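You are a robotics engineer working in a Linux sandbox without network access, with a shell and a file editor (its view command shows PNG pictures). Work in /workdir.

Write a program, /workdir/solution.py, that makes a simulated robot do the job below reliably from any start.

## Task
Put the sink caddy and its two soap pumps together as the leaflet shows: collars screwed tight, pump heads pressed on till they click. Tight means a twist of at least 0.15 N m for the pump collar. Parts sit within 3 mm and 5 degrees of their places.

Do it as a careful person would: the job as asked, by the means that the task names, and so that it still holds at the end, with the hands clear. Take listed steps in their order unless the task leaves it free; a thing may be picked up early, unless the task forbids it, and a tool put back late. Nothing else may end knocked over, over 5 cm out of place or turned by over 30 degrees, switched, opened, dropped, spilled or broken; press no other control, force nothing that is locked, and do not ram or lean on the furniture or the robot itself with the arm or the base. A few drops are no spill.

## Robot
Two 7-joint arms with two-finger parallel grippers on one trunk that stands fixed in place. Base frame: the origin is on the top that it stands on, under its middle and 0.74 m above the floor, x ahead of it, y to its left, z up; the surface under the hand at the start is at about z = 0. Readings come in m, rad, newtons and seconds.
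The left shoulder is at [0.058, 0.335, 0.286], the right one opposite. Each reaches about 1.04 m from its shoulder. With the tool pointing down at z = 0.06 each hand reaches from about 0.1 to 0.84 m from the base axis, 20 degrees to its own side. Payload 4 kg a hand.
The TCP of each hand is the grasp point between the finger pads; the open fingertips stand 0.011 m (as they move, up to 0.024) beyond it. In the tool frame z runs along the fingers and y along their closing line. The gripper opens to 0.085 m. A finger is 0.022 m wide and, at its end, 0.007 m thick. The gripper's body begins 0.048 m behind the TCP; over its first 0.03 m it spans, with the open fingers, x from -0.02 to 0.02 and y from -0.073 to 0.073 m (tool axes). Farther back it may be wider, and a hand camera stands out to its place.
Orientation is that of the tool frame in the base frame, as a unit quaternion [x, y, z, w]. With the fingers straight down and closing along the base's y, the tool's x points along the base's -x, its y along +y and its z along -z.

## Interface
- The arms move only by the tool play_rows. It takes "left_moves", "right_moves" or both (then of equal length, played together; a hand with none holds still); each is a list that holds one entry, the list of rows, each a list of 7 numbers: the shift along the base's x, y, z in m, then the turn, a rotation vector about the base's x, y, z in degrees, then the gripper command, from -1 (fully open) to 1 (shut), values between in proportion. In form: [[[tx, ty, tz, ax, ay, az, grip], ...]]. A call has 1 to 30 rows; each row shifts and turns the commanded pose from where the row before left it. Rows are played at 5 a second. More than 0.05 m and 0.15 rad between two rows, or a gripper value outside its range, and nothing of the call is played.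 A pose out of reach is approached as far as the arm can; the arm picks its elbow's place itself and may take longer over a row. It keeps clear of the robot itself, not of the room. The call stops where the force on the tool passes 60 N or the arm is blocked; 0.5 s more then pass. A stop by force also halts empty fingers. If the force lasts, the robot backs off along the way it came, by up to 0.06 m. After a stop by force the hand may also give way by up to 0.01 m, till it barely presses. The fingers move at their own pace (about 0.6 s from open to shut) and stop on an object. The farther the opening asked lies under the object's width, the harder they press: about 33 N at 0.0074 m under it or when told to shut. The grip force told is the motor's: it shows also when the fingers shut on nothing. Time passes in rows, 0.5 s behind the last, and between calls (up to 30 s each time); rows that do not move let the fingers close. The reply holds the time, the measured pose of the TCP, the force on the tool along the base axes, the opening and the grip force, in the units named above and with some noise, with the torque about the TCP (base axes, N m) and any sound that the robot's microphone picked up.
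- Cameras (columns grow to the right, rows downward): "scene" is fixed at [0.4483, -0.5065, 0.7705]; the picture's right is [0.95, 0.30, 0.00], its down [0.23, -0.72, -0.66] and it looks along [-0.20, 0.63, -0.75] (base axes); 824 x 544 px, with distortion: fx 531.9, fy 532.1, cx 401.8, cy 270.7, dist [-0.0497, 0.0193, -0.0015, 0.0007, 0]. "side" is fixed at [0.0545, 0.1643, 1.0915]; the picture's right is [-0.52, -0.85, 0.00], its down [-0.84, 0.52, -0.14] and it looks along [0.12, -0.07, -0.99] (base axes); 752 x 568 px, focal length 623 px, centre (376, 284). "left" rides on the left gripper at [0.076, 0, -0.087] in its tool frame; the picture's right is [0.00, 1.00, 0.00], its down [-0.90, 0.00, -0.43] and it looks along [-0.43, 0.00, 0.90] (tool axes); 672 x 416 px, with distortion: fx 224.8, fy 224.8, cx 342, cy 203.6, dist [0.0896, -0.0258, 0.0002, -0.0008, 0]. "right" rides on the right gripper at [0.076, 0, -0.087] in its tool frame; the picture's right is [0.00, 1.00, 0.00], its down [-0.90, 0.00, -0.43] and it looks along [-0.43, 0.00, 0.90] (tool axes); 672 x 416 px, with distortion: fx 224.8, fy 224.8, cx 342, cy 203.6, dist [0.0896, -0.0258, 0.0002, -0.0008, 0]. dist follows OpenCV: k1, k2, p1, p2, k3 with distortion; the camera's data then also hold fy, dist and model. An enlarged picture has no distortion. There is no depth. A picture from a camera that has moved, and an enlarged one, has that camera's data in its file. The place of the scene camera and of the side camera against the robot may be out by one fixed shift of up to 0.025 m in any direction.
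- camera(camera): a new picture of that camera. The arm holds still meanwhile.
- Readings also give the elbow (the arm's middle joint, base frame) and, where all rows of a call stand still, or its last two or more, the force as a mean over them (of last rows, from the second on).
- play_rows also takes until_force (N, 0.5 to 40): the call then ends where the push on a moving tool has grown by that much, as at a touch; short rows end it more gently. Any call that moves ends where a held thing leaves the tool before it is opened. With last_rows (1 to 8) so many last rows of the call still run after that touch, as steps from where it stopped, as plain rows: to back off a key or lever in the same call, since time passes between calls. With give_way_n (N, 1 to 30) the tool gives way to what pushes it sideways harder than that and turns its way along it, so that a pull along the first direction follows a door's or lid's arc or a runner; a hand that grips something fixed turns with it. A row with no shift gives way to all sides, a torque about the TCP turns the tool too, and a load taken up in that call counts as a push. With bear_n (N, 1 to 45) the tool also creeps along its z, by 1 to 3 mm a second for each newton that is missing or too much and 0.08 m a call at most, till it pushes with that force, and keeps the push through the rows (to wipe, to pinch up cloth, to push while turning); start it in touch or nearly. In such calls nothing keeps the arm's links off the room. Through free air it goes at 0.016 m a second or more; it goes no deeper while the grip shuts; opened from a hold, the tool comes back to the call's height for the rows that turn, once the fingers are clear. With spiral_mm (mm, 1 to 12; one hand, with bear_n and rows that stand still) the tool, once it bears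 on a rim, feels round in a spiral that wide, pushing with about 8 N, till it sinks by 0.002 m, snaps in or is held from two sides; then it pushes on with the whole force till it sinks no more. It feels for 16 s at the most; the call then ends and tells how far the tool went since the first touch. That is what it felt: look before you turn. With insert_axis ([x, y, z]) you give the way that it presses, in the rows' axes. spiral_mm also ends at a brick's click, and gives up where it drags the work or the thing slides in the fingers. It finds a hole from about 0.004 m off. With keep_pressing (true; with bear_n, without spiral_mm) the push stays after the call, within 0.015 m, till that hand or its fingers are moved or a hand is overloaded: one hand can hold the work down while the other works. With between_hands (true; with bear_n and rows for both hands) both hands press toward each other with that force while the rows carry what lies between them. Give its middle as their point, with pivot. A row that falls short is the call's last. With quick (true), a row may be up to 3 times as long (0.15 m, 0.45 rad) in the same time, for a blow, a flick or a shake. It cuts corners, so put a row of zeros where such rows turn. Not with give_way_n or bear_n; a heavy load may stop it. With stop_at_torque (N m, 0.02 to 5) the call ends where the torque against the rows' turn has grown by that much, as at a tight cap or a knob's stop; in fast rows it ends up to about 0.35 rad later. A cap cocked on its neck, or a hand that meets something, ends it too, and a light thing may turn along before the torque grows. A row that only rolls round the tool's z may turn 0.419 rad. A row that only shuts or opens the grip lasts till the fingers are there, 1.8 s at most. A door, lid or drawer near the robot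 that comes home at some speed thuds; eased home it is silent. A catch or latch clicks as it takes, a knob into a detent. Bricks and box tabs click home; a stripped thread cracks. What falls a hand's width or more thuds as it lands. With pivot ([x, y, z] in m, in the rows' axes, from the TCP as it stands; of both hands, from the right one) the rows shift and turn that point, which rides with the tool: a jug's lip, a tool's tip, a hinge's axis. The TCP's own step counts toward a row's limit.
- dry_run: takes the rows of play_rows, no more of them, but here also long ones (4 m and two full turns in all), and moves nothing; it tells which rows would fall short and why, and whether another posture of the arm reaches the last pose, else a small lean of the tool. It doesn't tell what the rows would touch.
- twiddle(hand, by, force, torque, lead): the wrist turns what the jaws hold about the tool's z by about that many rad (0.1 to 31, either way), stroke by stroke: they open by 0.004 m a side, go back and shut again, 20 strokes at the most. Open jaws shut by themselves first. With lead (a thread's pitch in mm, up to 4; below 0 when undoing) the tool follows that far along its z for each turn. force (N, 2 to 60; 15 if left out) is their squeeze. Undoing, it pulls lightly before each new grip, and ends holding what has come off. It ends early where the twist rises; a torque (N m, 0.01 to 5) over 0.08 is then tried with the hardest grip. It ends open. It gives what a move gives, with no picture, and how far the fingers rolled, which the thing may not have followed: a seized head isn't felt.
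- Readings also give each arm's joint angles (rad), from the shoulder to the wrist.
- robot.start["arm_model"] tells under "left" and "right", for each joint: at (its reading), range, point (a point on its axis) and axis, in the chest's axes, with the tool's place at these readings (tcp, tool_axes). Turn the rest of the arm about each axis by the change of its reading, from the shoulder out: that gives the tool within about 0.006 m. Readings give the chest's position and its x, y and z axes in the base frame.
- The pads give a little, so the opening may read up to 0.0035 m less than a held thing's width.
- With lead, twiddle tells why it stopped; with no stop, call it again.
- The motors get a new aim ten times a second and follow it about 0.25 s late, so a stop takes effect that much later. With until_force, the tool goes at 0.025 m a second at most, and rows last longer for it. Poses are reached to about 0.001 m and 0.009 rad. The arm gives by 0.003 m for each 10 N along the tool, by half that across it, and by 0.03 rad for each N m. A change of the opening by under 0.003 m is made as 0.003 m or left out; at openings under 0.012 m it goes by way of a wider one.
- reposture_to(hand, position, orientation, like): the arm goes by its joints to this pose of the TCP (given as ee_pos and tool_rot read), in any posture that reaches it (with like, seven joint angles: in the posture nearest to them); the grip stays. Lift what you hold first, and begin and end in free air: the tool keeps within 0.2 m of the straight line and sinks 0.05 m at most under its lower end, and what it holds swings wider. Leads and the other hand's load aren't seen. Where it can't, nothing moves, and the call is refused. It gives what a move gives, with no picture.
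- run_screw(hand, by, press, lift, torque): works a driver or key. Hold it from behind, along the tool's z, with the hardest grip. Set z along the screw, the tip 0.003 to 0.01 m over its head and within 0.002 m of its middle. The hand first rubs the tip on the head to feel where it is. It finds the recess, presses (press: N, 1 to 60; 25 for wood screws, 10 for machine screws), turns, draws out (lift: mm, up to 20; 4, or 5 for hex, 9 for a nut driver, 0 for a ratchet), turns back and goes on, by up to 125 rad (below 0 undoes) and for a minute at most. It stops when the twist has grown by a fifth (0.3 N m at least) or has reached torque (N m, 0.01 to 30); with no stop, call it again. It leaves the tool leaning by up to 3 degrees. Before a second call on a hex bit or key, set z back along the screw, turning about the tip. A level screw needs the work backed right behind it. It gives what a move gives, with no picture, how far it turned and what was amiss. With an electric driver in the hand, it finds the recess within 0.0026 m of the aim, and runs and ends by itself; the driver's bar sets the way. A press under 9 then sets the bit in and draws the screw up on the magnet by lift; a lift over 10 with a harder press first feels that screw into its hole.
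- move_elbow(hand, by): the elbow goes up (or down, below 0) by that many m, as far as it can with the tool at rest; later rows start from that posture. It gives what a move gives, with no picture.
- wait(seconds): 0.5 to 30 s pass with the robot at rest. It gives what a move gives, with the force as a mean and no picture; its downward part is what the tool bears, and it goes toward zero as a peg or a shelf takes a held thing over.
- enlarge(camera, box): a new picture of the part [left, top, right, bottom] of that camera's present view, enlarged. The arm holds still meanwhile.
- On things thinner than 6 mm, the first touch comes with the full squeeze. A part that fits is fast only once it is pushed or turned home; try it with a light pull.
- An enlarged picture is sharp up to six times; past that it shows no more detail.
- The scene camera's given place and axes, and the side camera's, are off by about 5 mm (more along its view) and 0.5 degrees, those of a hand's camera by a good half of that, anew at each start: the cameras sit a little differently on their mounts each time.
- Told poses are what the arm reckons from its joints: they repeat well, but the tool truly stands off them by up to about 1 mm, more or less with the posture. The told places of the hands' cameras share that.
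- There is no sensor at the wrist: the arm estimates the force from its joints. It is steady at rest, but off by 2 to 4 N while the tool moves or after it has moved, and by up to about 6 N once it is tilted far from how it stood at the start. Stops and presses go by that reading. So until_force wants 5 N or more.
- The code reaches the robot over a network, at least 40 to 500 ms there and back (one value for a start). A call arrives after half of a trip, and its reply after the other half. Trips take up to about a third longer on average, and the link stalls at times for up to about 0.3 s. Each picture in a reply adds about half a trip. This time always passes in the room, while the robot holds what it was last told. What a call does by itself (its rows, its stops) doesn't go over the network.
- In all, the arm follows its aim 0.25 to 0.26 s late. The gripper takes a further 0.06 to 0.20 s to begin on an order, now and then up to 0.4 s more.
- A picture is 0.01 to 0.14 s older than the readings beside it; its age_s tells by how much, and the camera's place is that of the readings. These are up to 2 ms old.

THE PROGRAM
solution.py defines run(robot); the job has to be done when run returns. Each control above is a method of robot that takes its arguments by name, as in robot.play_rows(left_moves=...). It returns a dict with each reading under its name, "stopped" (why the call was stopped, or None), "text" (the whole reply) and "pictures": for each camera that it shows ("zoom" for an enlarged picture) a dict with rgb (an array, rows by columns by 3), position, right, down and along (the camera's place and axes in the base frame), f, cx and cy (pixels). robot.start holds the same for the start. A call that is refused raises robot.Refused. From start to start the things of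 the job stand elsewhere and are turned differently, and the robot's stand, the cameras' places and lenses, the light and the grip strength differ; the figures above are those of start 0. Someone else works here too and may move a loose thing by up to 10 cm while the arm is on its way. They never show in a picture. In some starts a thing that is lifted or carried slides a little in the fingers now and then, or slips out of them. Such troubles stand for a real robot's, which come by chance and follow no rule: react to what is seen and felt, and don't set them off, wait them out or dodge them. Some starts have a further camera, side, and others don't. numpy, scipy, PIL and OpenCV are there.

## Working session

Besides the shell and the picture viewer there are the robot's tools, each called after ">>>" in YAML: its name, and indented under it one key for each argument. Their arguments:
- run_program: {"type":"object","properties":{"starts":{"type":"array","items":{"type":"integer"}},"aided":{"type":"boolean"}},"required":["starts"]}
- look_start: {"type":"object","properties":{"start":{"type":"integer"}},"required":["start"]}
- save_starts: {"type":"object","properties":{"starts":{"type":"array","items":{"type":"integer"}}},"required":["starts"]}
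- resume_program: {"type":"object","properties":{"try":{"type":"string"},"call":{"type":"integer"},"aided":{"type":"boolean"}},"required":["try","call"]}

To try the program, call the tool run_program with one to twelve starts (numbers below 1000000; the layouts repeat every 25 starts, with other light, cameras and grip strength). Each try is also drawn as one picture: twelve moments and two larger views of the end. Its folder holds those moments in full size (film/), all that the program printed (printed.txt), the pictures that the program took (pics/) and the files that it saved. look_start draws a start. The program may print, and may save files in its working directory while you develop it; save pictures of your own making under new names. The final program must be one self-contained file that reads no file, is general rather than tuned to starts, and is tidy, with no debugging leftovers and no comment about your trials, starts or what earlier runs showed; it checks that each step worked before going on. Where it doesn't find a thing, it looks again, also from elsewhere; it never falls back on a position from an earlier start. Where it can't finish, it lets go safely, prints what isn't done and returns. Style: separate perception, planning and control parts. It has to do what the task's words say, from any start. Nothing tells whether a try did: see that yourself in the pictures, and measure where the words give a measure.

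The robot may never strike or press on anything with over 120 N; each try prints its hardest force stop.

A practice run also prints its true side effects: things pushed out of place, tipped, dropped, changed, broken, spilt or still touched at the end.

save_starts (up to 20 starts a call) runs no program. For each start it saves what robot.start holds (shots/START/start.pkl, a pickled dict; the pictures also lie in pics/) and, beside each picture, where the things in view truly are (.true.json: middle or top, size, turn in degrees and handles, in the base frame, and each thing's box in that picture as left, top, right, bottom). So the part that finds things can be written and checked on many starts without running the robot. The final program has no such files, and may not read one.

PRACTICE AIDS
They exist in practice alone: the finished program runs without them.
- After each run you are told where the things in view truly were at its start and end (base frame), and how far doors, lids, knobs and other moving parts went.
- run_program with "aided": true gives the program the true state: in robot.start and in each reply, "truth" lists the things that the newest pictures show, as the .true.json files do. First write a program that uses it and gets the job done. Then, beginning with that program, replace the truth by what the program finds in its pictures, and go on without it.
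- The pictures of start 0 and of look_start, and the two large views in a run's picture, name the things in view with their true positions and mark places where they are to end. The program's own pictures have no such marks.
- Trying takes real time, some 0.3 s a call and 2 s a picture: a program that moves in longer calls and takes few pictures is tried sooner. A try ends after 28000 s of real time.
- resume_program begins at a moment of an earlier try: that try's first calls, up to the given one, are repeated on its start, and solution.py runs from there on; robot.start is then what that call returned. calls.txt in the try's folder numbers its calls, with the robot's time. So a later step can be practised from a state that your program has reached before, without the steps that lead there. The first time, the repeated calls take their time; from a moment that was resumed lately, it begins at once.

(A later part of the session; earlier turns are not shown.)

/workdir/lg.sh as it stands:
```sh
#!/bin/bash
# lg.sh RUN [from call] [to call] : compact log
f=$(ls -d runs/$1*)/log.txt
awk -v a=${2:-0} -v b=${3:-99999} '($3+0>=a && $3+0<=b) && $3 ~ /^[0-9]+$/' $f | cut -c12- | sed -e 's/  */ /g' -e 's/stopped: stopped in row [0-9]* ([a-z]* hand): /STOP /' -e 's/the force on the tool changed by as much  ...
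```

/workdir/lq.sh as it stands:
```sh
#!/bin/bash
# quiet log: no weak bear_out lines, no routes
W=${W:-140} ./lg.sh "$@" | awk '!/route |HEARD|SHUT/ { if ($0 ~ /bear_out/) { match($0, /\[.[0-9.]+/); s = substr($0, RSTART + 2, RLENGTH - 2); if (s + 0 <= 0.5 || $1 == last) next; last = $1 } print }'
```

View /workdir/runs/030_start37/film.png

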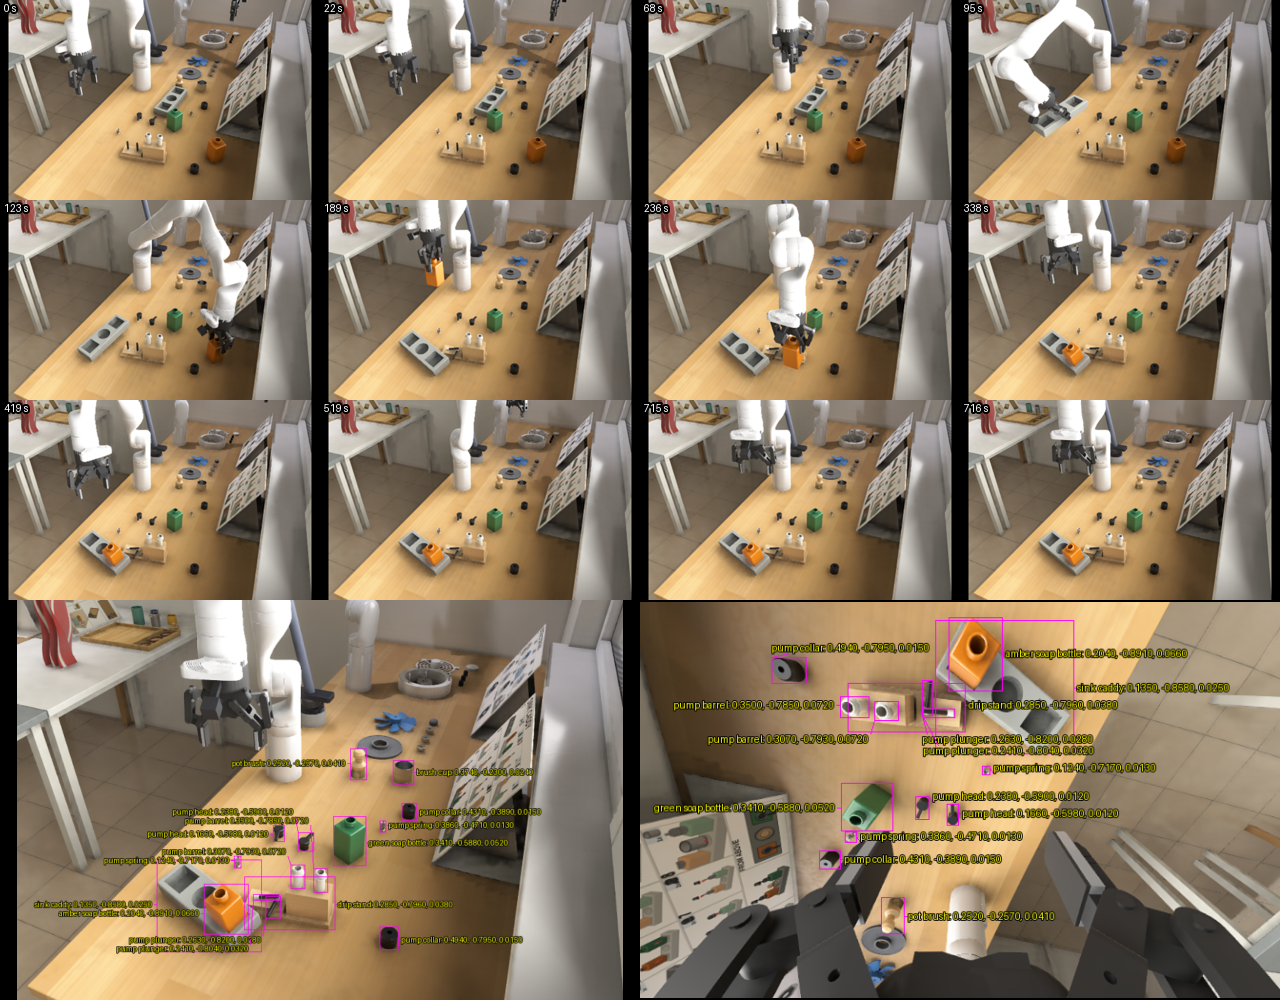

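```bash
cd /workdir; W=170 ./lq.sh 030_start37 0 68 | head -40; echo; W=170 ./lq.sh 030_start12 0 330 | cut -c1-150 | grep -v "measure\|site" | head -90
```

```text
 2 0 m001 calibrate brush sup ['0.91', '0.94'] change -2.7 -1.5 -3.0 -0.1 0.1 -0.1 
 3 0 scan p002 left [ 0.4599 -0.0165 0.3594]
 12 0 m010 bear_out cup sup ['0.80'] change -1.3 1.8 -0.1 -0.0 0.0 0.0 err 0.5 0.3 -0.1 yaw 0.0 tilt 0.0/0
 16 0 m015 bear_out collar sup ['0.80'] change -0.7 -0.5 -0.4 -0.0 0.0 -0.0 err 0.0 1.0 -0.4 yaw 0.0 tilt 0.0/0
 20 0 m020 bear_out spring sup ['0.77'] change -1.0 0.7 -0.3 -0.0 -0.0 -0.0 err 0.8 0.2 -0.3 yaw 0.0 tilt 0.0/0
 25 0 m024 calibrate brush sup ['0.96', '0.95'] change 1.2 1.3 -0.7 -0.3 -0.2 0.2 
 26 0 scan p025 right [ 0.0685 -0.8051 0.2869]
 30 0 m028 bear_out stand sup ['0.65'] change 13.4 6.4 -0.3 -0.0 0.0 5.9 
 35 0 m033 bear_out head sup ['0.89'] change 2.9 1.2 -0.2 0.1 -0.0 -9.2 err 0.1 1.5 -0.2 yaw -1.7 tilt 0.1/0
 36 0 m046 bear_out head sup ['0.86'] change 4.9 2.1 -0.2 0.0 -0.0 -0.7 err 0.7 0.8 -0.2 yaw -115.5 tilt 0.0/0
 40 0 m062 bear_out spring sup ['0.75'] change -1.5 0.3 -0.1 0.0 -0.0 0.0 err 0.2 0.6 -0.1 yaw 0.0 tilt 0.0/0
 42 33 scan p040 left [0.2493 0.3302 0.3402]
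 54 43 scan p050 right [ 0.3511 -0.5736 0.3398]
 56 46 m072 bear_out caddy sup ['0.90'] change -2.8 2.5 -0.6 0.1 0.0 -0.9 err -0.6 1.0 -0.6 yaw -0.4 tilt 0.1/0
 57 46 m073 bear_out amber bottle sup ['0.65'] change 3.3 1.6 -0.0 0.1 0.0 3.3 err -0.6 1.2 -0.0 yaw 0.3 tilt 0.1/0
 58 46 m074 bear_out green bottle sup ['0.87'] change -3.8 1.0 0.5 0.1 -0.1 31.8 err -0.7 0.6 0.5 yaw -0.4 tilt 0.1/0
 59 46 m075 bear_out brush sup ['0.58'] change -2.7 1.5 -0.4 0.1 0.1 -0.0 err -0.6 1.0 -0.4 yaw 0.0 tilt 0.1/0
 60 46 m076 bear_out collar sup ['0.81'] change -0.0 -0.5 -0.2 -0.0 -0.0 -0.0 err 0.1 1.1 -0.2 yaw 0.0 tilt 0.0/0
 62 52 scan p056 right [ 0.3403 -0.8154 0.3391]
 64 56 scan p057 right [ 0.2054 -0.4514 0.3408]
 66 59 scan p058 right [ 0.44 -0.3297 0.34 ]
 68 64 scan p059 right [ 0.2496 -0.6593 0.3398]
 68 64 carved 8 (array([1., 0., 0.]), np.float64(0.76))
 68 64 site [ 0.2644 -0.4179 -0.0006] 84 inf
 68 64 site [ 0.2644 -0.4179 -0.0006] -96 inf
 68 64 site [ 0.1 -0.79 0. ] 75 2.2
 68 64 site [ 0.1 -0.79 0. ] -105 2.0
 68 64 dock get caddy right [ 0.2644 -0.4179 -0.0006] tilt -30 cost 2.5

 2 0 m001 calibrate brush sup ['0.94', '0.84'] change -0.5 -0.0 5.2 -0.3 -0.1 -0.1 
 3 0 scan p002 left [ 0.4512 -0.0897 0.2671]
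 12 0 m010 bear_out cup sup ['0.75'] change -0.5 1.0 -0.3 -0.0 0.0 -0.0 err 0.5 -0.4 -0.3 yaw 0.0 tilt 0.1/0
 16 0 m015 bear_out collar sup ['0.76'] change -0.0 -1.4 -0.3 -0.0 0.0 0.0 err 0.0 0.2 -0.3 yaw 0.0 tilt 0.0/0
 20 0 m020 bear_out spring sup ['0.65'] change -0.1 -0.3 -0.0 -0.0 0.0 0.0 err 0.9 -0.7 -0.0 yaw 0.0 tilt 0.0/0
 25 0 m024 calibrate brush sup ['0.95', '0.87'] change 0.7 -1.1 -0.7 0.2 0.0 0.1 
 26 0 scan p025 right [ 0.0703 -0.8054 0.2836]
 27 0 m025 bear_out caddy sup ['0.96'] change 0.7 3.8 -0.5 -0.0 0.0 -1.0 err -0.4 -0.1 -0.5 yaw -0.5 tilt 0.1/0
 28 0 m026 bear_out stand sup ['0.68'] change -1.8 2.7 -0.5 -0.0 0.0 1.2 
 33 0 m031 bear_out head sup ['0.88'] change 1.1 1.3 -0.2 0.0 -0.0 2.1 err -0.4 0.3 -0.2 yaw -1.7 tilt 0.1/0
 37 0 m047 bear_out collar sup ['0.62'] change 8.8 6.8 0.0 0.0 0.0 0.0 err -0.2 -0.1 0.0 yaw 0.0 tilt 0.0/0
 38 0 m049 bear_out spring sup ['0.73'] change 0.7 0.5 -0.0 0.1 -0.0 0.0 err -0.4 -0.4 -0.0 yaw 0.0 tilt 0.1/0
 40 26 scan p038 left [0.2383 0.265 0.3397]
 49 34 scan p045 left [0.5859 0.5216 0.3398]
 58 42 scan p052 right [ 0.3515 -0.5738 0.3408]
 60 43 m062 bear_out amber bottle sup ['0.75'] change -0.2 -1.0 0.5 0.1 0.0 2.8 err 0.8 0.3 0.5 yaw -0.2 tilt 0.1/0
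 61 43 m063 bear_out green bottle sup ['0.78'] change -0.7 5.7 0.0 0.1 -0.1 -24.4 err 0.4 -0.1 0.0 yaw -0.4 tilt 0.1/0
 64 43 m066 bear_out brush sup ['0.52'] change 0.6 3.2 -0.3 0.1 0.0 -0.0 err 0.6 0.4 -0.3 yaw 0.0 tilt 0.1/0
 65 43 m067 bear_out head sup ['0.70'] change 1.1 0.4 -0.1 0.0 0.0 2.9 err 1.2 -0.1 -0.1 yaw 0.6 tilt 0.0/0
 67 50 scan p059 right [ 0.4198 -0.6318 0.3394]
 69 53 scan p060 right [ 0.205 -0.4526 0.3403]
 71 56 scan p061 right [ 0.4891 -0.6908 0.3399]
 73 60 scan p062 right [ 0.4173 -0.46 0.34 ]
 73 60 carved 9 (array([1., 0., 0.]), np.float64(0.74))
 73 60 dock get caddy right [ 0.2646 -0.4191 -0.0005] tilt -30 cost 2.5
 85 83 grip caddy 0.0799
 87 86 dock put caddy right [ 0.18 -0.71 0. ] tilt -30 cost 1.2
 92 93 STOP touch {'until_force': 6.0} [ 0.1787 -0.7102 0.0429] F [2.1, -0.3, -4.8]
 94 96 STEP amber bottle rss 299 MB
 95 102 dock get amber bottle right [ 0.5518 -0.6997 0.0005] tilt -0 cost 0.2
 106 118 grip amber bottle 0.0521
 108 120 dock put amber bottle right [ 0.1066 -0.7297 0.008 ] tilt 0 cost 0.2
 116 130 PRINT Setback: the caddy is not where it was.
 118 131 scan p070 right [ 0.1105 -0.7336 0.2174]
 122 136 scan p072 right [ 0.1413 -0.7923 0.3399]
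 124 138 verdict caddy sup 0.48 tint 0.99 REJECTED
 128 140 scan p076 right [ 0.1565 -0.8822 0.3399]
 132 145 scan p078 right [ 0.1256 -0.7044 0.3403]
 137 150 scan p081 right [ 0.1255 -0.7045 0.3394]
 143 157 scan p085 right [ 0.4167 -0.4599 0.3395]
 148 162 scan p088 right [ 0.3501 -0.5743 0.3403]
 152 168 scan p090 right [-0.0064 -0.7047 0.3401]
 157 178 scan p092 right [ 0.44 -0.3302 0.3404]
 163 184 scan p096 right [ 0.4162 -0.1995 0.3402]
 169 190 scan p100 left [0.2063 0.4513 0.3399]
 175 196 scan p104 left [0.5022 0.4908 0.3408]
 181 203 scan p108 right [0.2945 0.0767 0.339 ]
 186 208 scan p111 left [0.5868 0.5219 0.3398]
 192 215 scan p115 left [0.1549 0.4942 0.3396]
 198 222 scan p119 right [ 0.3506 -0.0857 0.3399]
 204 231 scan p123 left [-0.0356 0.4941 0.3398]
 211 241 scan p127 left [0.4161 0.4597 0.3403]
 218 252 scan p131 right [ 0.0925 -0.5171 0.3398]
 224 258 scan p135 right [ 0.2054 -0.4524 0.3404]
 230 263 scan p139 right [ 0.1546 -0.4949 0.3409]
 235 269 scan p142 right [ 0.2494 -0.6597 0.3396]
 241 275 scan p146 right [ 0.2945 -0.7364 0.3403]
 243 277 verdict caddy sup 0.46 tint 0.99 REJECTED
 246 280 scan p149 right [ 0.3398 -0.8149 0.3401]
 252 287 scan p153 right [ 0.1258 -0.7049 0.3396]
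 254 289 verdict caddy sup 0.46 tint 0.94 REJECTED
 256 292 scan p155 right [ 0.4195 -0.6318 0.3386]
 261 298 scan p158 right [-0.0065 -0.704 0.3409]
 263 300 carved 36 (array([1., 0., 0.]), np.float64(0.74))
 263 300 PRINT Setback: not found: caddy.
 264 300 scan p160 right [-0.006 -0.7042 0.3407]
 267 304 scan p162 right [ 0.141 -0.7934 0.3398]
 269 307 carved 38 (array([1., 0., 0.]), np.float64(0.74))
 269 307 STEP amber bottle rss 340 MB
 269 307 dock put amber bottle right [ 0.1095 -0.7222 0.0082] tilt 0 cost 0.6
 282 325 STOP touch {'until_force': 6.0} [ 0.1118 -0.729 0.1248] F [1.0, -1.7, -2.6]
 282 325 lower (0.034, -0.01) {'step': 0.003} left 32.3
 284 343 STOP touch {'until_force': 6.0} [ 0.1129 -0.7296 0.1209] F [1.0, -1.5, 0.8]
 284 343 lower (None, -0.01) {'step': 0.003} left 28.4
 296 356 STOP touch {'until_force': 6.0} [ 0.1106 -0.728 0.1175] F [-0.3, -2.2, 2.6]
 296 356 lower (0.034, -0.01) {'step': 0.003} left 24.8
 298 374 STOP touch {'until_force': 6.0} [ 0.1082 -0.7267 0.1172] F [-1.1, -3.0, 2.1]
 298 374 lower (None, -0.01) {'step': 0.003} left 24.5
 306 380 PRINT Setback: the amber bottle has swung in the fingers.
 307 383 STEP amber bottle rss 340 MB
 307 383 dock put amber bottle right [ 0.103 -0.7275 0.0098] tilt 12 cost 0.8
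 319 395 STOP touch {'until_force': 6.0} [ 0.0961 -0.7297 0.1247] F [-0.3, -1.5, -0.6]
 319 395 lower (0.034, -0.01) {'step': 0.003} left 30.6
 320 412 short right [ 0.096 -0.7293 0.1189] [-1.7 0.501 -0.101 1.908 -0.195 0.789 1.955] {'bear_n': 8, 'spiral_mm': 3, 'insert_axis': [0, 0, -1]}
 321 414 STOP touch {'until_force': 6.0} [ 0.0964 -0.7295 0.1187] F [0.4, -0.5, 2.4]
 321 414 lower (None, -0.01) {'step': 0.003} left 24.6
```

```bash
cd /workdir; sed -n 108,247p src/40_pictures.py
```

```text
    """

    def __init__(self, picture, usual=None):
        self.picture = picture
        colours = picture.colours()
        brightness, warmth, greenness = np.moveaxis(colours, -1, 0)
        slopes = [cv2.Sobel(picture.colours(1.0), -1, k, 1 - k, scale=1 / 8) for k in (0, 1)]
        smooth = np.linalg.norm(np.dstack(slopes), axis=-1) * np.exp(np.minimum(brightness - 4.4, 0)) < 0.035
        tone, untinted = warmth + 0.2 * (brightness - 4.7), np.abs(greenness - 0.07) < 0.09
        counts, bins = np.histogram(tone[smooth & untinted & ~picture.hidden], np.arange(0.44, 1.0, 0.02))
        counts = ndimage.gaussian_filter1d(counts.astype(float), 1.5)
        peaks = (counts == ndimage.maximum_filter1d(counts, 7)) & (counts >= 0.3 * counts.max())
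        self.usual = usual or bins[:-1][peaks][-1] + 0.01
        glaring = (picture.smooth[..., 0] > 244) & (warmth > 0.12) & (tone < self.usual + 0.22)
        wooden = ((np.abs(tone - self.usual - 0.03) < 0.19) & untinted | glaring) & ~picture.hidden
        self.table = large_patches(grown(grown(wooden, -1), 1), 500)
        self.bare = self.table & grown(grown(large_patches(self.table & smooth, 300), 2), -2)
        lighter, warmer, _ = np.moveaxis(colours - self.table_around(colours), -1, 0)
        neutral = ramp(np.abs(warmth - 0.05), 0.35, 0.15) * ramp(np.abs(greenness), 0.12, 0.06)
        self.shades = {
            "amber": ramp(warmer, 0.12, 0.35),
            "green": ramp(greenness, 0.15, 0.25) * ramp(warmth, 0.7, 0.4),
            "grey": neutral,
            "white": neutral * ramp(lighter, -0.5, -0.2),
            "black": ramp(lighter, -0.15, -0.5) * ramp(warmer, 0.15, -0.05) * ramp(np.abs(greenness), 0.16, 0.1),
            "steel": (ramp(warmer, -0.04, -0.16) * ramp(warmth, -0.4, -0.2) * ramp(greenness, 0.16, 0.1)
                      * ramp(lighter, -1, -0.6)),
            "mirror": np.maximum(neutral, 0.6 * ~self.bare * ramp(np.abs(warmer), 0.6, 0.4)),
            "wood": grown(grown(~smooth, 5), -4) * ramp(np.abs(warmer), 0.45, 0.3) * ramp(lighter, -1.1, -0.7)}

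    def table_around(self, colours):
        """The colour of the bare table nearest to each pixel."""
        weighted = cv2.resize(np.dstack([colours, np.ones(self.bare.shape)]) * self.bare[..., None], None,
                              fx=0.25, fy=0.25, interpolation=cv2.INTER_AREA)
        spread = sum(cv2.GaussianBlur(weighted, (0, 0), reach) / reach ** 3 for reach in (2, 6, 18))
        return cv2.resize(spread[..., :3] / (spread[..., 3:] + 1e-12), self.picture.size)

    def share(self, shade, points):
        """The mean of a map over the last axis of these points, leaving out those that cannot be seen."""
        pixels = self.picture.project(points)
        seen = self.picture.lookup(~self.picture.hidden, pixels)
        return np.sum(self.picture.lookup(shade, pixels) * seen, -1) / np.maximum(seen.sum(-1), 0.6 * seen.shape[-1])


class Room:
    """The table's extent, the wall behind it and a height map of the things that are no parts."""

    CELL = 0.01
    ORIGIN = np.array([-0.7, -1.25, 0.0])
    LEVELS = np.arange(0.01, 0.28, 0.02)

    def __init__(self):
        self.ground = self.ORIGIN + np.moveaxis(np.mgrid[:170, :250, :1], 0, -1)[:, :, 0] * self.CELL
        self.votes = np.zeros((2, *self.ground.shape[:2]))
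        self.views, self.excused = [], []
        self.table = self.bare = self.hull = self.fixtures = np.zeros(self.ground.shape[:2], bool)
        self.wall = (heading(0), 0.7)
        self.heights = self.field = None

    def add(self, scan, exact=True):
        """Takes in which pixels of a wide picture show the bare table."""
        picture, bare = scan.picture, scan.table
        if exact:
            self.views.append((picture.blank(), bare))
        pixels = picture.project(self.ground)
        self.votes += [picture.lookup(bare, pixels), picture.lookup(~bare & ~picture.hidden, pixels)]
        self.outline_table()

    def outline_table(self):
        """The table is the straight strip that best fits the largest patch of its colour, with the wall behind it."""
        seen = grown(grown(self.votes[0] > 0.5 * self.votes[1], -2), 2)
        labels, count = ndimage.label(grown(seen, 3))
        if not count:
            return
        seen &= labels == 1 + np.argmax(np.bincount(labels.ravel())[1:])
        near = grown(seen, 8) & (self.votes.sum(0) > 0)
        strips = []
        for angle in np.radians(np.arange(-80, 80, 0.5)):
            rows = np.rint(self.ground[near] @ heading(angle) / self.CELL).astype(int)
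            sums = np.r_[0, np.cumsum(np.bincount(rows - rows.min(), np.where(seen[near], 1, -0.4)))]
            last = np.argmax(sums - np.minimum.accumulate(sums))
            first = np.argmin(sums[:last + 1])
            strips.append((sums[last] - sums[first], angle, (first + rows.min() - 1) * self.CELL))
        _, angle, rear = max(strips)
        across, along = self.ground @ heading(angle), self.ground @ heading(angle + math.pi / 2)
        self.bare = seen & (across > rear)
        self.wall = (heading(angle), across[self.bare].max())
        between_ends = (along >= along[self.bare].min()) & (along <= along[self.bare].max())
        self.table = (across > rear) & (across <= self.wall[1]) & between_ends
        outline = cv2.convexHull(np.argwhere(self.bare)[:, ::-1].astype(np.int32))
        self.hull = cv2.fillConvexPoly(np.zeros(seen.shape, np.uint8), outline, 1).astype(bool)

    def at(self, cells, points):
        """The value of a map under each point."""
        index = np.rint((points[..., :2] - self.ORIGIN[:2]) / self.CELL).astype(int)
        index = np.clip(index, 0, np.array(cells.shape[:2]) - 1)
        return cells[index[..., 0], index[..., 1]]

    def off_table(self, points):
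        """How far each point is from standing over the table."""
        return self.at(ndimage.distance_transform_edt(~self.hull, self.CELL), points)

    def carve(self, parts):
        """Whatever hides the table in every view, and has never been taken for a part, is an obstacle. Those that
        were there from the first are the room's fixtures."""
        self.excused += [padded(part.pose.apply(solid.corners()), 0.004)
                         for part in parts for solid in part.shape.solids]
        inland = grown(self.hull, -3) | self.table & (self.ground @ self.wall[0] > self.wall[1] - 0.3)
        columns, surely_bare = self.ground[inland], self.hull & (self.votes[0] > self.votes[1])
        standing = np.ones(len(columns), bool)
        heights = np.zeros(len(columns))
        masks = [(picture, bare, ~grown(bare | picture.hidden | picture.covered_by(self.excused), 3))
                 for picture, bare in self.views]
        for level in self.LEVELS:
            points = columns[standing] + UP * level
            clear, foreign = np.zeros((2, len(points)), bool)
            for picture, bare, strange in masks:
                pixels, eye = picture.project(points), picture.camera.p
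                behind = eye + (points - eye) * eye[2] / max(eye[2] - level, 0.001)
                clear |= picture.lookup(bare, pixels) & self.at(surely_bare, behind)
                foreign |= picture.lookup(strange, pixels)
            standing[standing] = ~clear & (foreign | (level > 0.04))
            heights[standing] = level + 0.01
        self.heights = np.zeros(self.table.shape)
        self.heights[inland] = heights
        shaded = np.min([part.distance(self.ground + UP * 0.01) for part in parts], 0) < 0.03
        self.heights[shaded & (ndimage.maximum_filter(self.heights, 9) < 0.13)] = 0
        self.fixtures = (self.heights > 0) & (self.fixtures | (self.field is None))
        solid = self.heights[..., None] > np.arange(0.005, 0.4, self.CELL)
        self.field = ndimage.distance_transform_edt(~solid, self.CELL).astype(np.float32) - self.CELL / 2

    def distance(self, points):
        """Distance to the wall, a sill that may jut out from it, or a mapped obstacle. Until the map is made,
        anything low may be an obstacle."""
        to_wall = self.wall[1] - points @ self.wall[0]
        to_wall = np.minimum(to_wall, np.maximum(to_wall - 0.06, np.abs(points[..., 2] - 0.19) - 0.04))
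        if self.field is None:
            return np.minimum(to_wall, points[..., 2] - self.LEVELS[-1])
        index = np.moveaxis((points - self.ORIGIN) / self.CELL - [0, 0, 0.5], -1, 0)
        return np.minimum(to_wall, ndimage.map_coordinates(self.field, index, order=1, mode="nearest"))
```

```bash
cd /workdir; cat src/60_planning.py
```

```text
# ======================================================================================
# Planning: grasps, clearance and paths
# ======================================================================================

TRAVEL_HEIGHT = 0.135
TRAVEL_GAP = 0.02
FINGER_PLAY = 0.014
RELEASE_PLAY = 0.007
PUSHING_OPENING = 0.002
SCREWING_OPENING = 0.05
PITCHES = np.radians([0, 15, -15, 30, -30, 45, -45, 60, -60, 75, -75, 90, -90, 105, -105, 120, -120, 135, -135,
                      150, -150, 180])


class Trouble(Exception):
    """Something did not go as planned."""


def pad_centre(width):
    """The point of the tool frame about which the pads hold a part of this width."""
    return UP * (fingertip(width) - 0.008)


def grasp(shape, hold, pitch, side):
    """The tool's pose, in a part's frame, whose fingers reach down to the height `hold`."""
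    axes, height = tool_axes(side, pitch), hold + 0.008 * abs(math.cos(pitch)) + 0.011 * abs(math.sin(pitch))
    return Pose(UP * height - axes @ pad_centre(shape.width), axes)


def pinch(point, beyond, width, axes):
    """The tool's pose, and the width, for fingers that close on a point of a part and reach `beyond` it."""
    return Pose(point + axes[:, 2] * (beyond - fingertip(width)), axes), width


def over_table(tool, width, height):
    """The tool's pose, raised if need be till the fingertips are so high over the table."""
    tips = hand_balls(width)[:FINGERTIP_BALLS]
    return tool.raised(max(0.0, height - (tool.apply(tips[:, :3])[:, 2] - tips[:, 3]).min()))


def overlap(shape, in_hand, width):
    """The length of a held part's axis that is between the pads."""
    x, _, z = in_hand.apply(np.outer(np.arange(0, shape.height, 0.001), UP)).T
    return 0.001 * np.sum((np.abs(x) < 0.011) & (np.abs(z - fingertip(width) + 0.015) < 0.015))


def endwise_grasps(shape):
    """Pinches of a lying part by its top and its foot, for where there is no room on both sides of it."""
    for along, sign in itertools.product(map(heading, circle(24)), (1, -1)):
        yield pinch(shape.middle, 0.006, shape.height, np.c_[np.cross(sign * UP, along), sign * UP, along])


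def fallen_head_grasps():
    """A fallen head cannot be stood up in its usual grasp: it is rolled from its top onto a flank by its skirt,
    and from there onto its foot while it is pinched between its spout's tip and its back."""
    def by_skirt(side, pitch):
        return pinch(UP * (0.001 + 0.007 * math.cos(pitch) ** 2), 0.004, 0.022, tool_axes(side, pitch))

    for down in map(bearing_of, HEAD_FLANKS):
        between_ends = 0.0135 * heading(down - math.copysign(math.pi / 2, down)) + 0.0027 * heading(down) + 0.019 * UP
        for side, sign in ((down, -1), (down + math.pi, 1)):
            for pitch in np.radians(np.arange(90, 150, 15)):
                yield by_skirt(side, sign * pitch)
            for pitch in np.radians(np.arange(15, 120, 15)):
                yield pinch(between_ends, 0.008, 0.053, tool_axes(side, sign * pitch))
    for side, pitch in itertools.product(circle(12), np.radians([180, 155, -155])):
        yield by_skirt(side, pitch)


@functools.cache
def grasps_of(shape):
    """Rows of (tool pose, width, cost, family); grasps of one family cannot be told apart once the part is held."""
    sides = np.radians([0, 15, -15, 30, -30, 180, 165, -165, 150, -150]) if shape is HEAD else shape.turns()
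    rows = [(grasp(shape, hold, pitch, side), shape.width, 0.3 * rank + (shape is HEAD) * 2 * abs(math.sin(side)),
             (hold, pitch, side * (shape is HEAD)))
            for rank, hold in enumerate(shape.holds) for pitch in PITCHES for side in sides
            if shape is not HEAD or abs(pitch) < 1.6]
    rows += [(*pinch(UP * height, min(width / 2, 0.012), width, tool_axes(side, pitch)), 2.0, (height, pitch))
             for height, width in shape.waists for pitch in np.radians([90, -90, 70, -70, 110, -110]) for side in sides]
    others = [*(endwise_grasps(shape) if shape in (PLUNGER, COLLAR, HEAD, CUP) else ()),
              *(fallen_head_grasps() if shape is HEAD else ())]
    return rows + [(tool, width, 2.0, family) for family, (tool, width) in enumerate(others)]


class Berth:
    """Where a part is to be left: its pose there, and how far it slides straight down into it if it is a seat."""

    def __init__(self, shape, pose, depth=None):
        self.shape, self.pose, self.depth, self.is_seat = shape, pose, depth or 0.01, depth is not None


class Dock:
    """Where one hand takes or leaves a part: its pose there, and how it sits in the hand and across what width.

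    The way out leads straight up by `depth` and then along `out`, until the part has come up by `rise`.
    """

    def __init__(self, arm, shape, pose, in_hand, width, depth, cost=0.0, family=None):
        self.arm, self.shape, self.pose, self.in_hand, self.width = arm, shape, pose, in_hand, width
        self.depth, self.cost, self.family, self.out = depth, cost, family, UP
        self.tool = pose @ in_hand.inverse()
        self.rise = max(TRAVEL_HEIGHT - pose.p[2] - (shape.corners @ pose.R[2]).min(), depth + 0.05)

    def above(self, height):
        return self.tool.shifted(UP * min(height, self.depth) + self.out * max(height - self.depth, 0))

    @property
    def hover(self):
        return self.above(self.rise)

    def follow(self, part):
        """Keeps the open hand's aim on a part that is found a little off."""
        change, centre = part.pose @ self.pose.inverse(), pad_centre(self.width)
        axes = (change.R if part.leaning else turn(UP, change.yaw)) @ self.tool.R
        self.pose, self.tool = part.pose, Pose(change.apply(self.tool.apply(centre)) - axes @ centre, axes)

    def reseat(self, pose, in_hand):
        """Aims the held part anew at a pose, or at the turn of it that looks the same and is nearest."""
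        twist = (pose.inverse() @ self.tool @ in_hand).yaw
        left_over = wrap(twist, 2 * math.pi / self.shape.repeats) if self.shape.repeats else 0.0
        self.pose, self.in_hand = pose.spun(twist - left_over), in_hand
        self.tool = self.pose @ in_hand.inverse()


def cheapest_first(docks):
    return sorted(docks, key=lambda dock: dock.cost)


class Planner:
    """Finds grasps, places and paths that keep clear of everything known."""

    def __init__(self, world, arms):
        self.world, self.arms = world, arms
        self.random = np.random.default_rng(0)
        self.refused = []
        self.visited = {arm.side: [] for arm in arms}
        self.working = None
        self.aside = {}

    def imagining(self, parts):
        """A planner for the same room with other parts in it."""
        planner = Planner(World(self.world.shoulders, self.world.room, parts), self.arms)
        planner.aside = self.aside
        return planner

    # ---- clearance ----

    @staticmethod
    def body(arm, q, opening, load=None, tool=None):
        """Centres, radii and least gaps of the balls that cover hand, load and links at these joint angles."""
        p, R, joints, _ = arm.kinematics.forward(q)
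        if tool:
            p, R = tool.p[None], tool.R[None]
        balls = hand_balls(opening)
        if load is not None:
            balls = np.r_[balls, np.c_[load, np.zeros(len(load)), np.full(len(load), 0.001)]]
        links = [joints[:, 1] + s * (joints[:, 3] - joints[:, 1]) for s in (0.45, 0.6, 0.75, 0.9)]
        links += [joints[:, 3] + s * (joints[:, 5] - joints[:, 3]) for s in np.linspace(0, 1, 7)]
        centres = np.concatenate([p[:, None] + balls[:, :3] @ R.transpose(0, 2, 1), np.stack(links, 1)], 1)
        return (centres, np.r_[balls[:, 3], np.full(len(links), LINK_RADIUS + 0.008)],
                np.r_[balls[:, 4], np.full(len(links), 0.012)])

    def other(self, arm):
        return self.arms[1 - self.arms.index(arm)]

    def gaps(self, arm, q, opening, load=None, ignore=(), other_arm=False):
        """Each ball's room to spare toward the obstacles, and its height over the table.

        The other arm counts where it is now if `other_arm` is set, and else where it stands aside."""
        centres, radii, least = self.body(arm, q, opening, load)
        distance, other = self.world.distance(centres, ignore), self.other(arm)
        joints = other.joints if other_arm else self.aside.get(other.side)
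        if joints is not None:
            balls, sizes, _ = self.body(other, joints[None], other.opening)
            big = sizes > 0.011
            apart = spatial.distance.cdist(centres.reshape(-1, 3), balls[0, big]) - sizes[big] - 0.02
            distance = np.minimum(distance, apart.min(1).reshape(distance.shape))
        return distance - radii - least, centres[..., 2] - radii - least

    def strain(self, arm, poses, opening, load=None, ignore=(), other_arm=False):
        """How awkward each pose is for this arm; infinite where it cannot be taken."""
        p, R = np.array([pose.p for pose in poses]), np.array([pose.R for pose in poses])
        cost = np.full(len(poses), np.inf)
        q, room = arm.kinematics.inverse(p, R)
        reached = np.flatnonzero(room > 0.04)
        for rows in np.array_split(reached, 1 + len(reached) // 400) if len(reached) else ():
            gap, height = self.gaps(arm, q[rows], opening, load, ignore, other_arm)
            near = np.exp(-np.maximum(gap, 0) / 0.006)
            tips, rest = near[:, :FINGERTIP_BALLS], near[:, FINGERTIP_BALLS:]
            crowding = 0.03 * near.sum(1) + 0.4 * tips.max(1) + 2 * rest.max(1)
            posture = 2 * np.exp(-room[rows] / 0.15) + 0.6 * np.exp(-(q[rows, 1] / 0.15) ** 2)
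            cost[rows] = np.where((gap.min(1) > 0) & (height.min(1) > -0.002), crowding + posture, np.inf)
        for side, pose in self.refused:
            if side == arm.side:
                cost += (np.linalg.norm(p - pose.p, axis=1) < 0.05) * (1 + 3 * (np.sum(R * pose.R, (1, 2)) > 2.8))
        return cost

    def refuse(self, arm, pose):
        """Makes a pose that did not work out, and those like it, a poorer choice."""
        self.refused.append((arm.side, pose))

    # ---- taking and leaving parts ----

    def rate(self, docks, play, ignore):
        """Those of one arm's docks of one width that it can reach and draw out of, cheapest first."""
        if not docks:
            return []
        arm, opening = docks[0].arm, min(docks[0].width + play, WIDEST_OPENING)

        def passing(docks, share, weight):
            poses = [dock.above(dock.rise * share) for dock in docks]
            for dock, cost in zip(docks, self.strain(arm, poses, opening, ignore=ignore) if docks else ()):
                dock.cost += weight * cost
            return [dock for dock in docks if np.isfinite(dock.cost)]

        docks = passing(docks, 0, 1)
        for dock in list(docks):
            tilt = math.acos(min(1, -dock.tool.R[2, 2]))
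            dock.cost += tilt * (1.2 if dock.tool.R[2, 0] > 0 else 1.6)
            if 0.2 < tilt < 1.25:
                docks.append(copy.copy(dock))
                docks[-1].out, docks[-1].cost = dock.tool.R[:, 2] / dock.tool.R[2, 2], dock.cost + 1
        for share in (1, 0.7, 0.45, 0.25, 0.1):
            docks = passing(docks, share, 0.2)
        return cheapest_first(dock for dock in docks if dock.out is UP or self.carries_clear(dock, ignore))

    def carries_clear(self, dock, ignore):
        corners = dock.in_hand.apply(dock.shape.corners)
        swept = [dock.above(height).apply(corners) for height in np.linspace(dock.depth + 0.01, dock.rise, 8)]
        return self.world.distance(np.array(swept), ignore).min() > 0.003

    def picks(self, part):
        """The docks at which either arm can take a part, cheapest first."""
        return cheapest_first(dock for arm in self.arms for dock in self.picks_by(arm, part))

    def picks_by(self, arm, part):
        shape, depth = part.shape, 0.01
        while part.carrier and part.carrier.distance(part.corners + UP * depth).min() < 0.004:
            depth += 0.005
        docks = {}
        for tool, width, cost, family in grasps_of(shape):
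            tool = part.pose @ tool
            if abs(tool.R[2, 1]) < (0.7 if part.leaning else 0.14) and tool.R[2, 2] < 0.05:
                in_hand = over_table(tool, width, 0.0015).inverse() @ part.pose
                cost += 0.3 * (arm is not self.working) + 0.05 * np.abs(tool.R - arm.pose.R).sum()
                if overlap(shape, in_hand, width) > 0.0045:
                    docks.setdefault(width, []).append(Dock(arm, shape, part.pose, in_hand, width, depth, cost, family))
        return [dock for alike in docks.values() for dock in self.rate(alike, FINGER_PLAY, (part,))]

    def puts(self, arm, in_hand, width, berth, ignore=()):
        """The docks at which this arm can leave a part that it holds like this, cheapest first."""
        docks = [Dock(arm, berth.shape, berth.pose.spun(angle), in_hand, width, berth.depth)
                 for angle in berth.shape.turns() if width == berth.shape.width or not berth.is_seat]
        docks = [dock for dock in docks if abs(dock.tool.R[2, 1]) < 0.2 and dock.tool.R[2, 2] < 0.05]
        for dock in docks:
            dock.cost = 0.05 * np.abs(dock.tool.R - arm.pose.R).sum()
        return self.rate(docks, RELEASE_PLAY, ignore)

    def best_pick(self, part, berth, picks=None):
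        """The cheapest pick after which the same hand can leave the part in the berth, and the cost of both."""
        best, least, tried = None, np.inf, set()
        for pick in picks or self.picks(part):
            if pick.cost < least and (pick.arm, pick.family) not in tried:
                tried.add((pick.arm, pick.family))
                puts = self.puts(pick.arm, pick.in_hand, pick.width, berth, (part,))
                if puts and pick.cost + puts[0].cost < least:
                    best, least = pick, pick.cost + puts[0].cost
        return best, least

    def free_spots(self, near, radius, ignore=()):
        """Points of the bare table with this much room around them; open ones near a point come first."""
        room = self.world.room
        spots = room.ground[::3, ::3][(grown(room.hull, -8) & grown(room.bare, 4))[::3, ::3]]
        gap = np.minimum(self.world.distance(spots + UP * 0.015, ignore), self.world.distance(spots + UP * 0.1, ignore))
        cost = np.where(gap > radius, np.linalg.norm((spots - near)[:, :2], axis=1) - 4 * gap, np.inf)
        while cost.min() < np.inf:
            spot = spots[cost.argmin()]
            cost[np.linalg.norm(spots - spot, axis=1) < 0.07] = np.inf
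            yield spot

    def resting_places(self, part, near):
        """Berths on the bare table: upright ones for a part that can stand, and lying ones for one that can lie."""
        shape = part.shape
        rests = [rest for rest in shape.rests if rest.R[2, 2] > -0.9 or part.pose.R[2, 2] < -0.9]
        for spot in itertools.islice(self.free_spots(near, min(shape.extent + 0.02, 0.07), (part,)), 14):
            for rest in rests:
                for yaw in circle(1 if abs(rest.R[2, 2]) > 0.99 and shape.repeats in (0, 4) else 6):
                    pose = upright(spot, yaw) @ rest
                    if self.world.distance(pose.apply(shape.corners), (part,)).min() > 0.012:
                        yield Berth(shape, pose)

    def prospect(self, part, berth, picks):
        """The cost of bringing a part to its berth. Where that takes more stops, it is guessed from how nearly
        a hand can take the part by its top."""
        guess = 32 + min((pick.cost + 20 * pick.in_hand.R[2, 2] for pick in picks), default=40)
        return min(self.best_pick(part, berth, picks)[1], guess)

    def detour(self, part, berth, picks):
        """One of the picks, and a place on the table from where the part can be taken anew and brought to its berth."""
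        options, wanted = [], max(self.prospect(part, berth, picks) - 3, 10)
        for stop in self.resting_places(part, (part.pose.p + berth.pose.p) / 2) if picks else ():
            pick, cost = self.best_pick(part, stop, picks)
            if pick:
                self.world.lose(part)
                there = Part(part.shape, stop.pose)
                options.append((cost + self.prospect(there, berth, self.picks(there)), pick, stop))
                self.world.move(part, part.pose)
                if sum(option[0] < wanted for option in options) >= 3 or len(options) > 100:
                    break
        return min(options, key=lambda option: option[0])[1:] if options else (None, None)

    def clearing(self, part, anyway=False):
        """A loose neighbour that keeps the hands from a part, with a pick for it and a berth farther off; or None.

        With `anyway` it may be any neighbour, even though the hands would still have too little room."""
        def is_spared_by(*neighbours):
            return bool(self.imagining(other for other in self.world.parts if other not in neighbours).picks(part))

        gaps = {other: part.distance(other.corners).min() for other in self.world.placed
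                if other is not part and not other.carrier and other.shape not in (CADDY, STAND)}
        near = [other for other in gaps if gaps[other] < 0.1]
        for neighbour in sorted(near, key=lambda n: gaps[n] - is_spared_by(n)) if anyway or is_spared_by(*near) else ():
            picks = self.picks(neighbour)
            for stop in self.resting_places(neighbour, neighbour.pose.p) if picks else ():
                if part.distance(stop.pose.p) > 0.14 and stop.pose.R[2, 2] > neighbour.pose.R[2, 2] - 0.5:
                    pick, _ = self.best_pick(neighbour, stop, picks)
                    if pick:
                        return neighbour, pick, stop
        return None

    def pushing_docks(self, arm, part, way):
        """The docks at which an arm's shut fingers stand right behind a part and can push it along this way."""
        frame, behind = upright(part.middle, bearing_of(way)), []
        for aside in (0.0, 0.007, -0.007, 0.018, -0.018):
            line = np.arange(-0.1, 0, 0.002)[:, None] * [1, 0, 0] + [0, aside, 0]
            rear = line[part.distance(frame.apply(line)) < 0.004][:1] - UP * part.middle[2]
            behind += [point - [gap, 0, 0] for point in rear for gap in (0.008, 0.014)]
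        leans = [np.eye(3), *(turn(heading(a), lean) for a in circle(8) for lean in (0.15, 0.3, 0.55, 0.8))]
        docks = []
        for lean, side in itertools.product(leans, circle(12)):
            tool = over_table(pinch(0 * UP, 0, 0, lean @ tool_axes(side))[0], PUSHING_OPENING, 0.0025)
            docks += [Dock(arm, part.shape, part.pose, (frame @ tool.shifted(point)).inverse() @ part.pose,
                           PUSHING_OPENING, 0.01, 100 * abs(point[1])) for point in behind]
        docks = self.rate(docks, 0.0, ())
        path = [*np.outer(np.linspace(0, 1, 2 + int(np.linalg.norm(way) / 0.02))[1:], way)]
        for shift, height in [*zip(path, itertools.repeat(0)), (way, 0.04), (way, 0.12)]:
            poses = [dock.above(height).shifted(shift) for dock in docks]
            costs = self.strain(arm, poses, PUSHING_OPENING, ignore=(part,)) if docks else ()
            docks = [dock for dock, cost in zip(docks, costs) if np.isfinite(cost)]
        return docks

    def shove(self, part):
        """A dock and a way for pushing a part that no hand can take to where one can; or None."""
        inland, options = grown(self.world.room.hull, -8), []
        gap = min(self.world.distance(part.corners, (part,)).min(), 0.003) - 0.005
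        self.world.lose(part)
        for bearing in bearing_of(part.pose.R[:, 2]) + circle(16):
            for length in (0.04, 0.07, 0.11, 0.16, 0.22):
                way = length * heading(bearing)
                swept = part.corners + np.linspace(0, 1, 20)[:, None, None] * way
                if not self.world.room.at(inland, part.middle + way) or self.world.distance(swept).min() < gap:
                    break
                picks = self.picks(Part(part.shape, part.pose.shifted(way)))
                if picks:
                    options.append((picks[0].cost + 20 * length, way))
                    break
        self.world.move(part, part.pose)
        for _, way in sorted(options, key=lambda option: option[0]):
            docks = cheapest_first(dock for arm in self.arms for dock in self.pushing_docks(arm, part, way))
            if docks:
                return docks[0], way
        return None

    def stroke(self, arm, collar):
        """The dock at which this arm begins its longest free clockwise turn of a collar, and that turn's angle."""
        bearing = bearing_of(collar.pose.p - arm.kinematics.shoulder)
        step = math.radians(10)
        tools = [upright(collar.pose.p) @ grasp(COLLAR, 0.004, 0.0, bearing - k * step) for k in range(-15, 16)]
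        cost = sum(self.strain(arm, [tool.raised(height) for tool in tools], SCREWING_OPENING, ignore=(collar,))
                   for height in (0, 0.04, 0.08))
        runs = [(count * step - 0.5 * cost[first:first + count + 1].mean(), first, count)
                for first in range(len(tools)) for count in range(3, 18) if first + count < len(tools)]
        merit, first, count = max(runs)
        in_hand = tools[first].inverse() @ collar.pose
        return Dock(arm, COLLAR, collar.pose, in_hand, COLLAR.width, 0.025, 3 - merit), count * step

    # ---- paths ----

    def glide(self, a, b):
        """Joint angles at short steps from a to b."""
        return np.linspace(a, b, 3 + int(np.abs(b - a) @ [50, 50, 25, 35, 15, 15, 8]))

    def way_points(self, arm, goal):
        """Poses worth passing through on the way to a goal: near both ends, drawn in, and anywhere between."""
        post = arm.kinematics.shoulder * [1, 1, 0]
        poses, bearings = [], []
        for end in (arm.pose, goal):
            bearings.append(bearing_of(end.p - post))
            poses += [end.raised(height) for height in (0.04, 0.08, 0.14, 0.22)]
            poses += [end.shifted(-end.R[:, 2] * back) for back in (0.05, 0.12)]
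            poses += [Pose(post + heading(bearings[-1]) * reach + UP * 0.3, axes)
                      for reach in (0.19, 0.23) for axes in (end.R, tool_axes(end.yaw))]
            for shift, spin in self.random.normal(size=(30, 2, 3)) * [[0.07, 0.07, 0.04], [0.15, 0.15, 0.6]]:
                poses.append(Pose(end.p + shift + UP * 0.04, Rotation.from_rotvec(spin).as_matrix() @ end.R))
        for _ in range(200):
            bearing = self.random.uniform(min(bearings) - 0.5, max(bearings) + 0.5)
            p = post + heading(bearing) * (0.15 + 0.44 * self.random.random() ** 1.5)
            axes = tool_axes(bearing + self.random.uniform(-2.6, 2.6))
            poses.append(Pose(p + UP * self.random.uniform(0.2, 0.48), axes))
        return poses + self.visited[arm.side][-30:]

    @staticmethod
    def shortest_way(nodes, linked):
        """Indices that lead from the first node to the second over near neighbours that are `linked`, or None."""
        lengths = spatial.distance.cdist(*[nodes * [0.4, 0.5, 0.2, 0.35, 0.2, 0.2, 0.1]] * 2) + 0.01
        near = lengths.argsort(1).argsort(1) < np.r_[50, 50, np.full(len(nodes) - 2, 14)][:, None]
        lengths *= near | near.T
        for _ in range(600):
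            _, before = csgraph.dijkstra(lengths, indices=0, return_predecessors=True)
            way = [1]
            while way[0] > 0:
                way.insert(0, before[way[0]])
            if way[0] < 0:
                return None
            broken = [(i, j) for i, j in zip(way, way[1:]) if not linked(i, j)]
            if not broken:
                return way
            for i, j in broken:
                lengths[i, j] = lengths[j, i] = 0
        return None

    def route(self, arm, goal):
        """Joint angles of the corners of a free path to the goal, or None."""
        last, room = arm.kinematics.solve(goal)
        nodes = np.array([arm.joints, last])

        def margins(q):
            gap, height = self.gaps(arm, q, arm.opening, arm.load, other_arm=True)
            return gap.min(1), height.min(1)

        end_gaps, end_heights = margins(nodes)
        if room <= 0 or end_gaps[1] < -0.003:
            return None

        def free(q):
            gap, height = margins(q)
            away = spatial.distance.cdist(arm.kinematics.forward(q)[0], [arm.pose.p, goal.p])
            return ((gap > np.minimum((end_gaps - 0.003 + 0.08 * away).min(1), TRAVEL_GAP))
                    & (height > np.minimum((end_heights + 0.3 * away).min(1), TRAVEL_HEIGHT) - 0.012))

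        @functools.cache
        def linked(i, j):
            return free(self.glide(nodes[i], nodes[j])).all()

        way = [0, 1]
        if not linked(0, 1):
            poses = self.way_points(arm, goal)
            q, room = arm.kinematics.inverse(np.array([w.p for w in poses]), np.array([w.R for w in poses]))
            q = q[(room > 0.06) & (np.abs(q[:, 1]) > 0.06)]
            nodes = np.r_[nodes, q[free(q)]]
            way = self.shortest_way(nodes, linked)
            if way is None:
                return None
        corners = [0]
        while corners[-1] != 1:
            corners.append(next(j for j in reversed(way) if linked(corners[-1], j)))
        self.visited[arm.side] += [Pose(*pose) for pose in zip(*arm.kinematics.forward(nodes[corners[:-1]])[:2])]
        return list(nodes[corners])

    def parking(self, arm):
        """Poses, best first, where an idle arm stands aside: stretched out to its own side, or else drawn in.
        There is one for each bearing, since the wall may bar the way to some."""
        shoulder = arm.kinematics.shoulder
        outward, choices = math.copysign(1, shoulder[1]), []
        options = list(itertools.product((0.46, 0.4, 0.33, 0.25, 0.2), (0, -1.5, 1.5)))
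        for bearing in np.radians([150, 130, 110, 90, 75, 60, 45, 25, 0, -25]):
            poses = [Pose(shoulder * [1, 1, 0] + heading(outward * bearing) * reach + UP * 0.36,
                          tool_axes(outward * bearing + side)) for reach, side in options]
            cost = self.strain(arm, poses, WIDEST_OPENING, arm.load) + abs(bearing - 1.3)
            cost += [math.copysign(4 * reach, 0.5 - bearing) + 0.1 * abs(side) for reach, side in options]
            cost += 6 * self.world.room.off_table(np.array([pose.p for pose in poses]))
            choices.append((cost.min(), poses[cost.argmin()]))
        best = [pose for cost, pose in sorted(choices, key=lambda choice: choice[0]) if np.isfinite(cost)]
        if best:
            self.aside.setdefault(arm.side, arm.kinematics.solve(best[0])[0])
        return best
```

```bash
cd /workdir; for r in 12 17 42; do echo == $r; W=170 ./lg.sh 030_start$r | grep -A6 "REVIEW\|MISSES" | grep -v "route\|bear_out" | head -40; done; echo; for r in $(ls -d runs/02[4-8]_* runs/030_*); do [ -f $r/log.txt ] && awk -v r=$r '/dock put caddy/{f=1; d=$0} f&&/stopped/{n=split($0,a,"["); print r, substr(d,index(d,"tilt")), substr(a[2],1,26); f=0}' $r/log.txt; done
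```

```text
== 12
 993 1505 REVIEW
 995 1506 m394 measure head sup ['0.75'] change -1.9 -0.9 -0.1 0.1 -0.2 1.6 err 1.4 0.8 1.0 yaw 1.9 tilt 1.4/2
 996 1506 m395 measure head sup ['0.76'] change 0.5 0.2 -0.2 0.3 -0.0 -2.3 err -0.4 1.6 -0.7 yaw -2.0 tilt 0.9/1
 996 1506 review [(True, '1.5'), (False, '-3.3')]
 996 1506 STEP head for the green bottle rss 368 MB
 997 1508 dock get head right [-0.0379 -0.6549 0.1483] tilt 1 cost 0.8
1000 1511 m396 measure head sup ['0.75'] change -0.8 -1.3 0.0 -0.1 -0.2 2.1 err 0.1 0.1 -0.7 yaw 0.1 tilt 0.7/1
== 17
 521 830 MISSES SPOUT sup 0.49 err 0.4 0.3 -0.5 yaw -154.7 tilt 0.1/0
 521 830 PRINT Setback: the head is not where it was.
 524 833 scan p127 right [ 0.4436 -0.5386 0.1646]
--
 739 1197 REVIEW
 741 1198 m379 measure head sup ['0.82'] change -0.7 0.5 -0.2 -0.0 0.2 1.1 err 0.4 0.3 -0.2 yaw 0.2 tilt 0.5/0
 742 1198 m380 measure head sup ['0.71'] change -0.8 1.5 -0.1 -0.0 0.7 -2.2 err -3.2 0.7 -0.6 yaw -2.2 tilt 1.5/0
 742 1198 review [(True, '1.1'), (True, '-2.0')]
 743 1205 PRINT All steps are done.
 743 1205 END
== 42
 683 1127 REVIEW
 685 1128 m260 measure head sup ['0.83'] change 1.1 -0.9 -0.3 -0.0 -0.0 0.5 err -2.5 0.7 -0.2 yaw -0.0 tilt 0.5/1
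 686 1128 m261 measure head sup ['0.69'] change -0.9 1.2 0.9 0.4 0.2 -1.0 err -1.3 -0.6 -0.2 yaw -2.2 tilt 1.2/1
 686 1128 review [(True, '0.5'), (True, '-1.1')]
 688 1134 PRINT All steps are done.
 688 1134 END

runs/024_start27 tilt 0 cost 0.4  0.0603 -0.7295  0.0218] F
runs/024_start32 tilt -45 cost 1.7  0.065  -0.6299  0.0256] F
runs/024_start36 tilt -0 cost 0.2  0.3798 -0.1111  0.0202] F
runs/025_start57 tilt -45 cost 1.7  0.0646 -0.6294  0.0251] F
runs/025_start61 tilt -0 cost 0.5  0.4191 -0.0695  0.0223] F
runs/026_start76 tilt -15 cost 0.7  0.0795 -0.7102  0.0235] F
runs/026_start82 tilt -30 cost 1.1  0.1023 -0.6718  0.0254] F
runs/026_start85 tilt -15 cost 1.3  0.259  -0.5517  0.0244] F
runs/026_start86 tilt -0 cost 0.2  0.3801 -0.1105  0.0212] F
runs/027_start101 tilt -15 cost 0.8  0.3805 -0.431   0.0234] F
runs/027_start107 tilt -30 cost 1.1  0.162  -0.6926  0.0249] F
runs/028_start110 tilt -15 cost 1.3  0.2593 -0.5511  0.0235] F
runs/028_start111 tilt -0 cost 0.1  0.3996 -0.0896  0.0249] F
runs/030_start12 tilt -30 cost 1.2  0.1787 -0.7102  0.0429] F
runs/030_start37 tilt -30 cost 1.0  0.0996 -0.7924  0.0413] F
```

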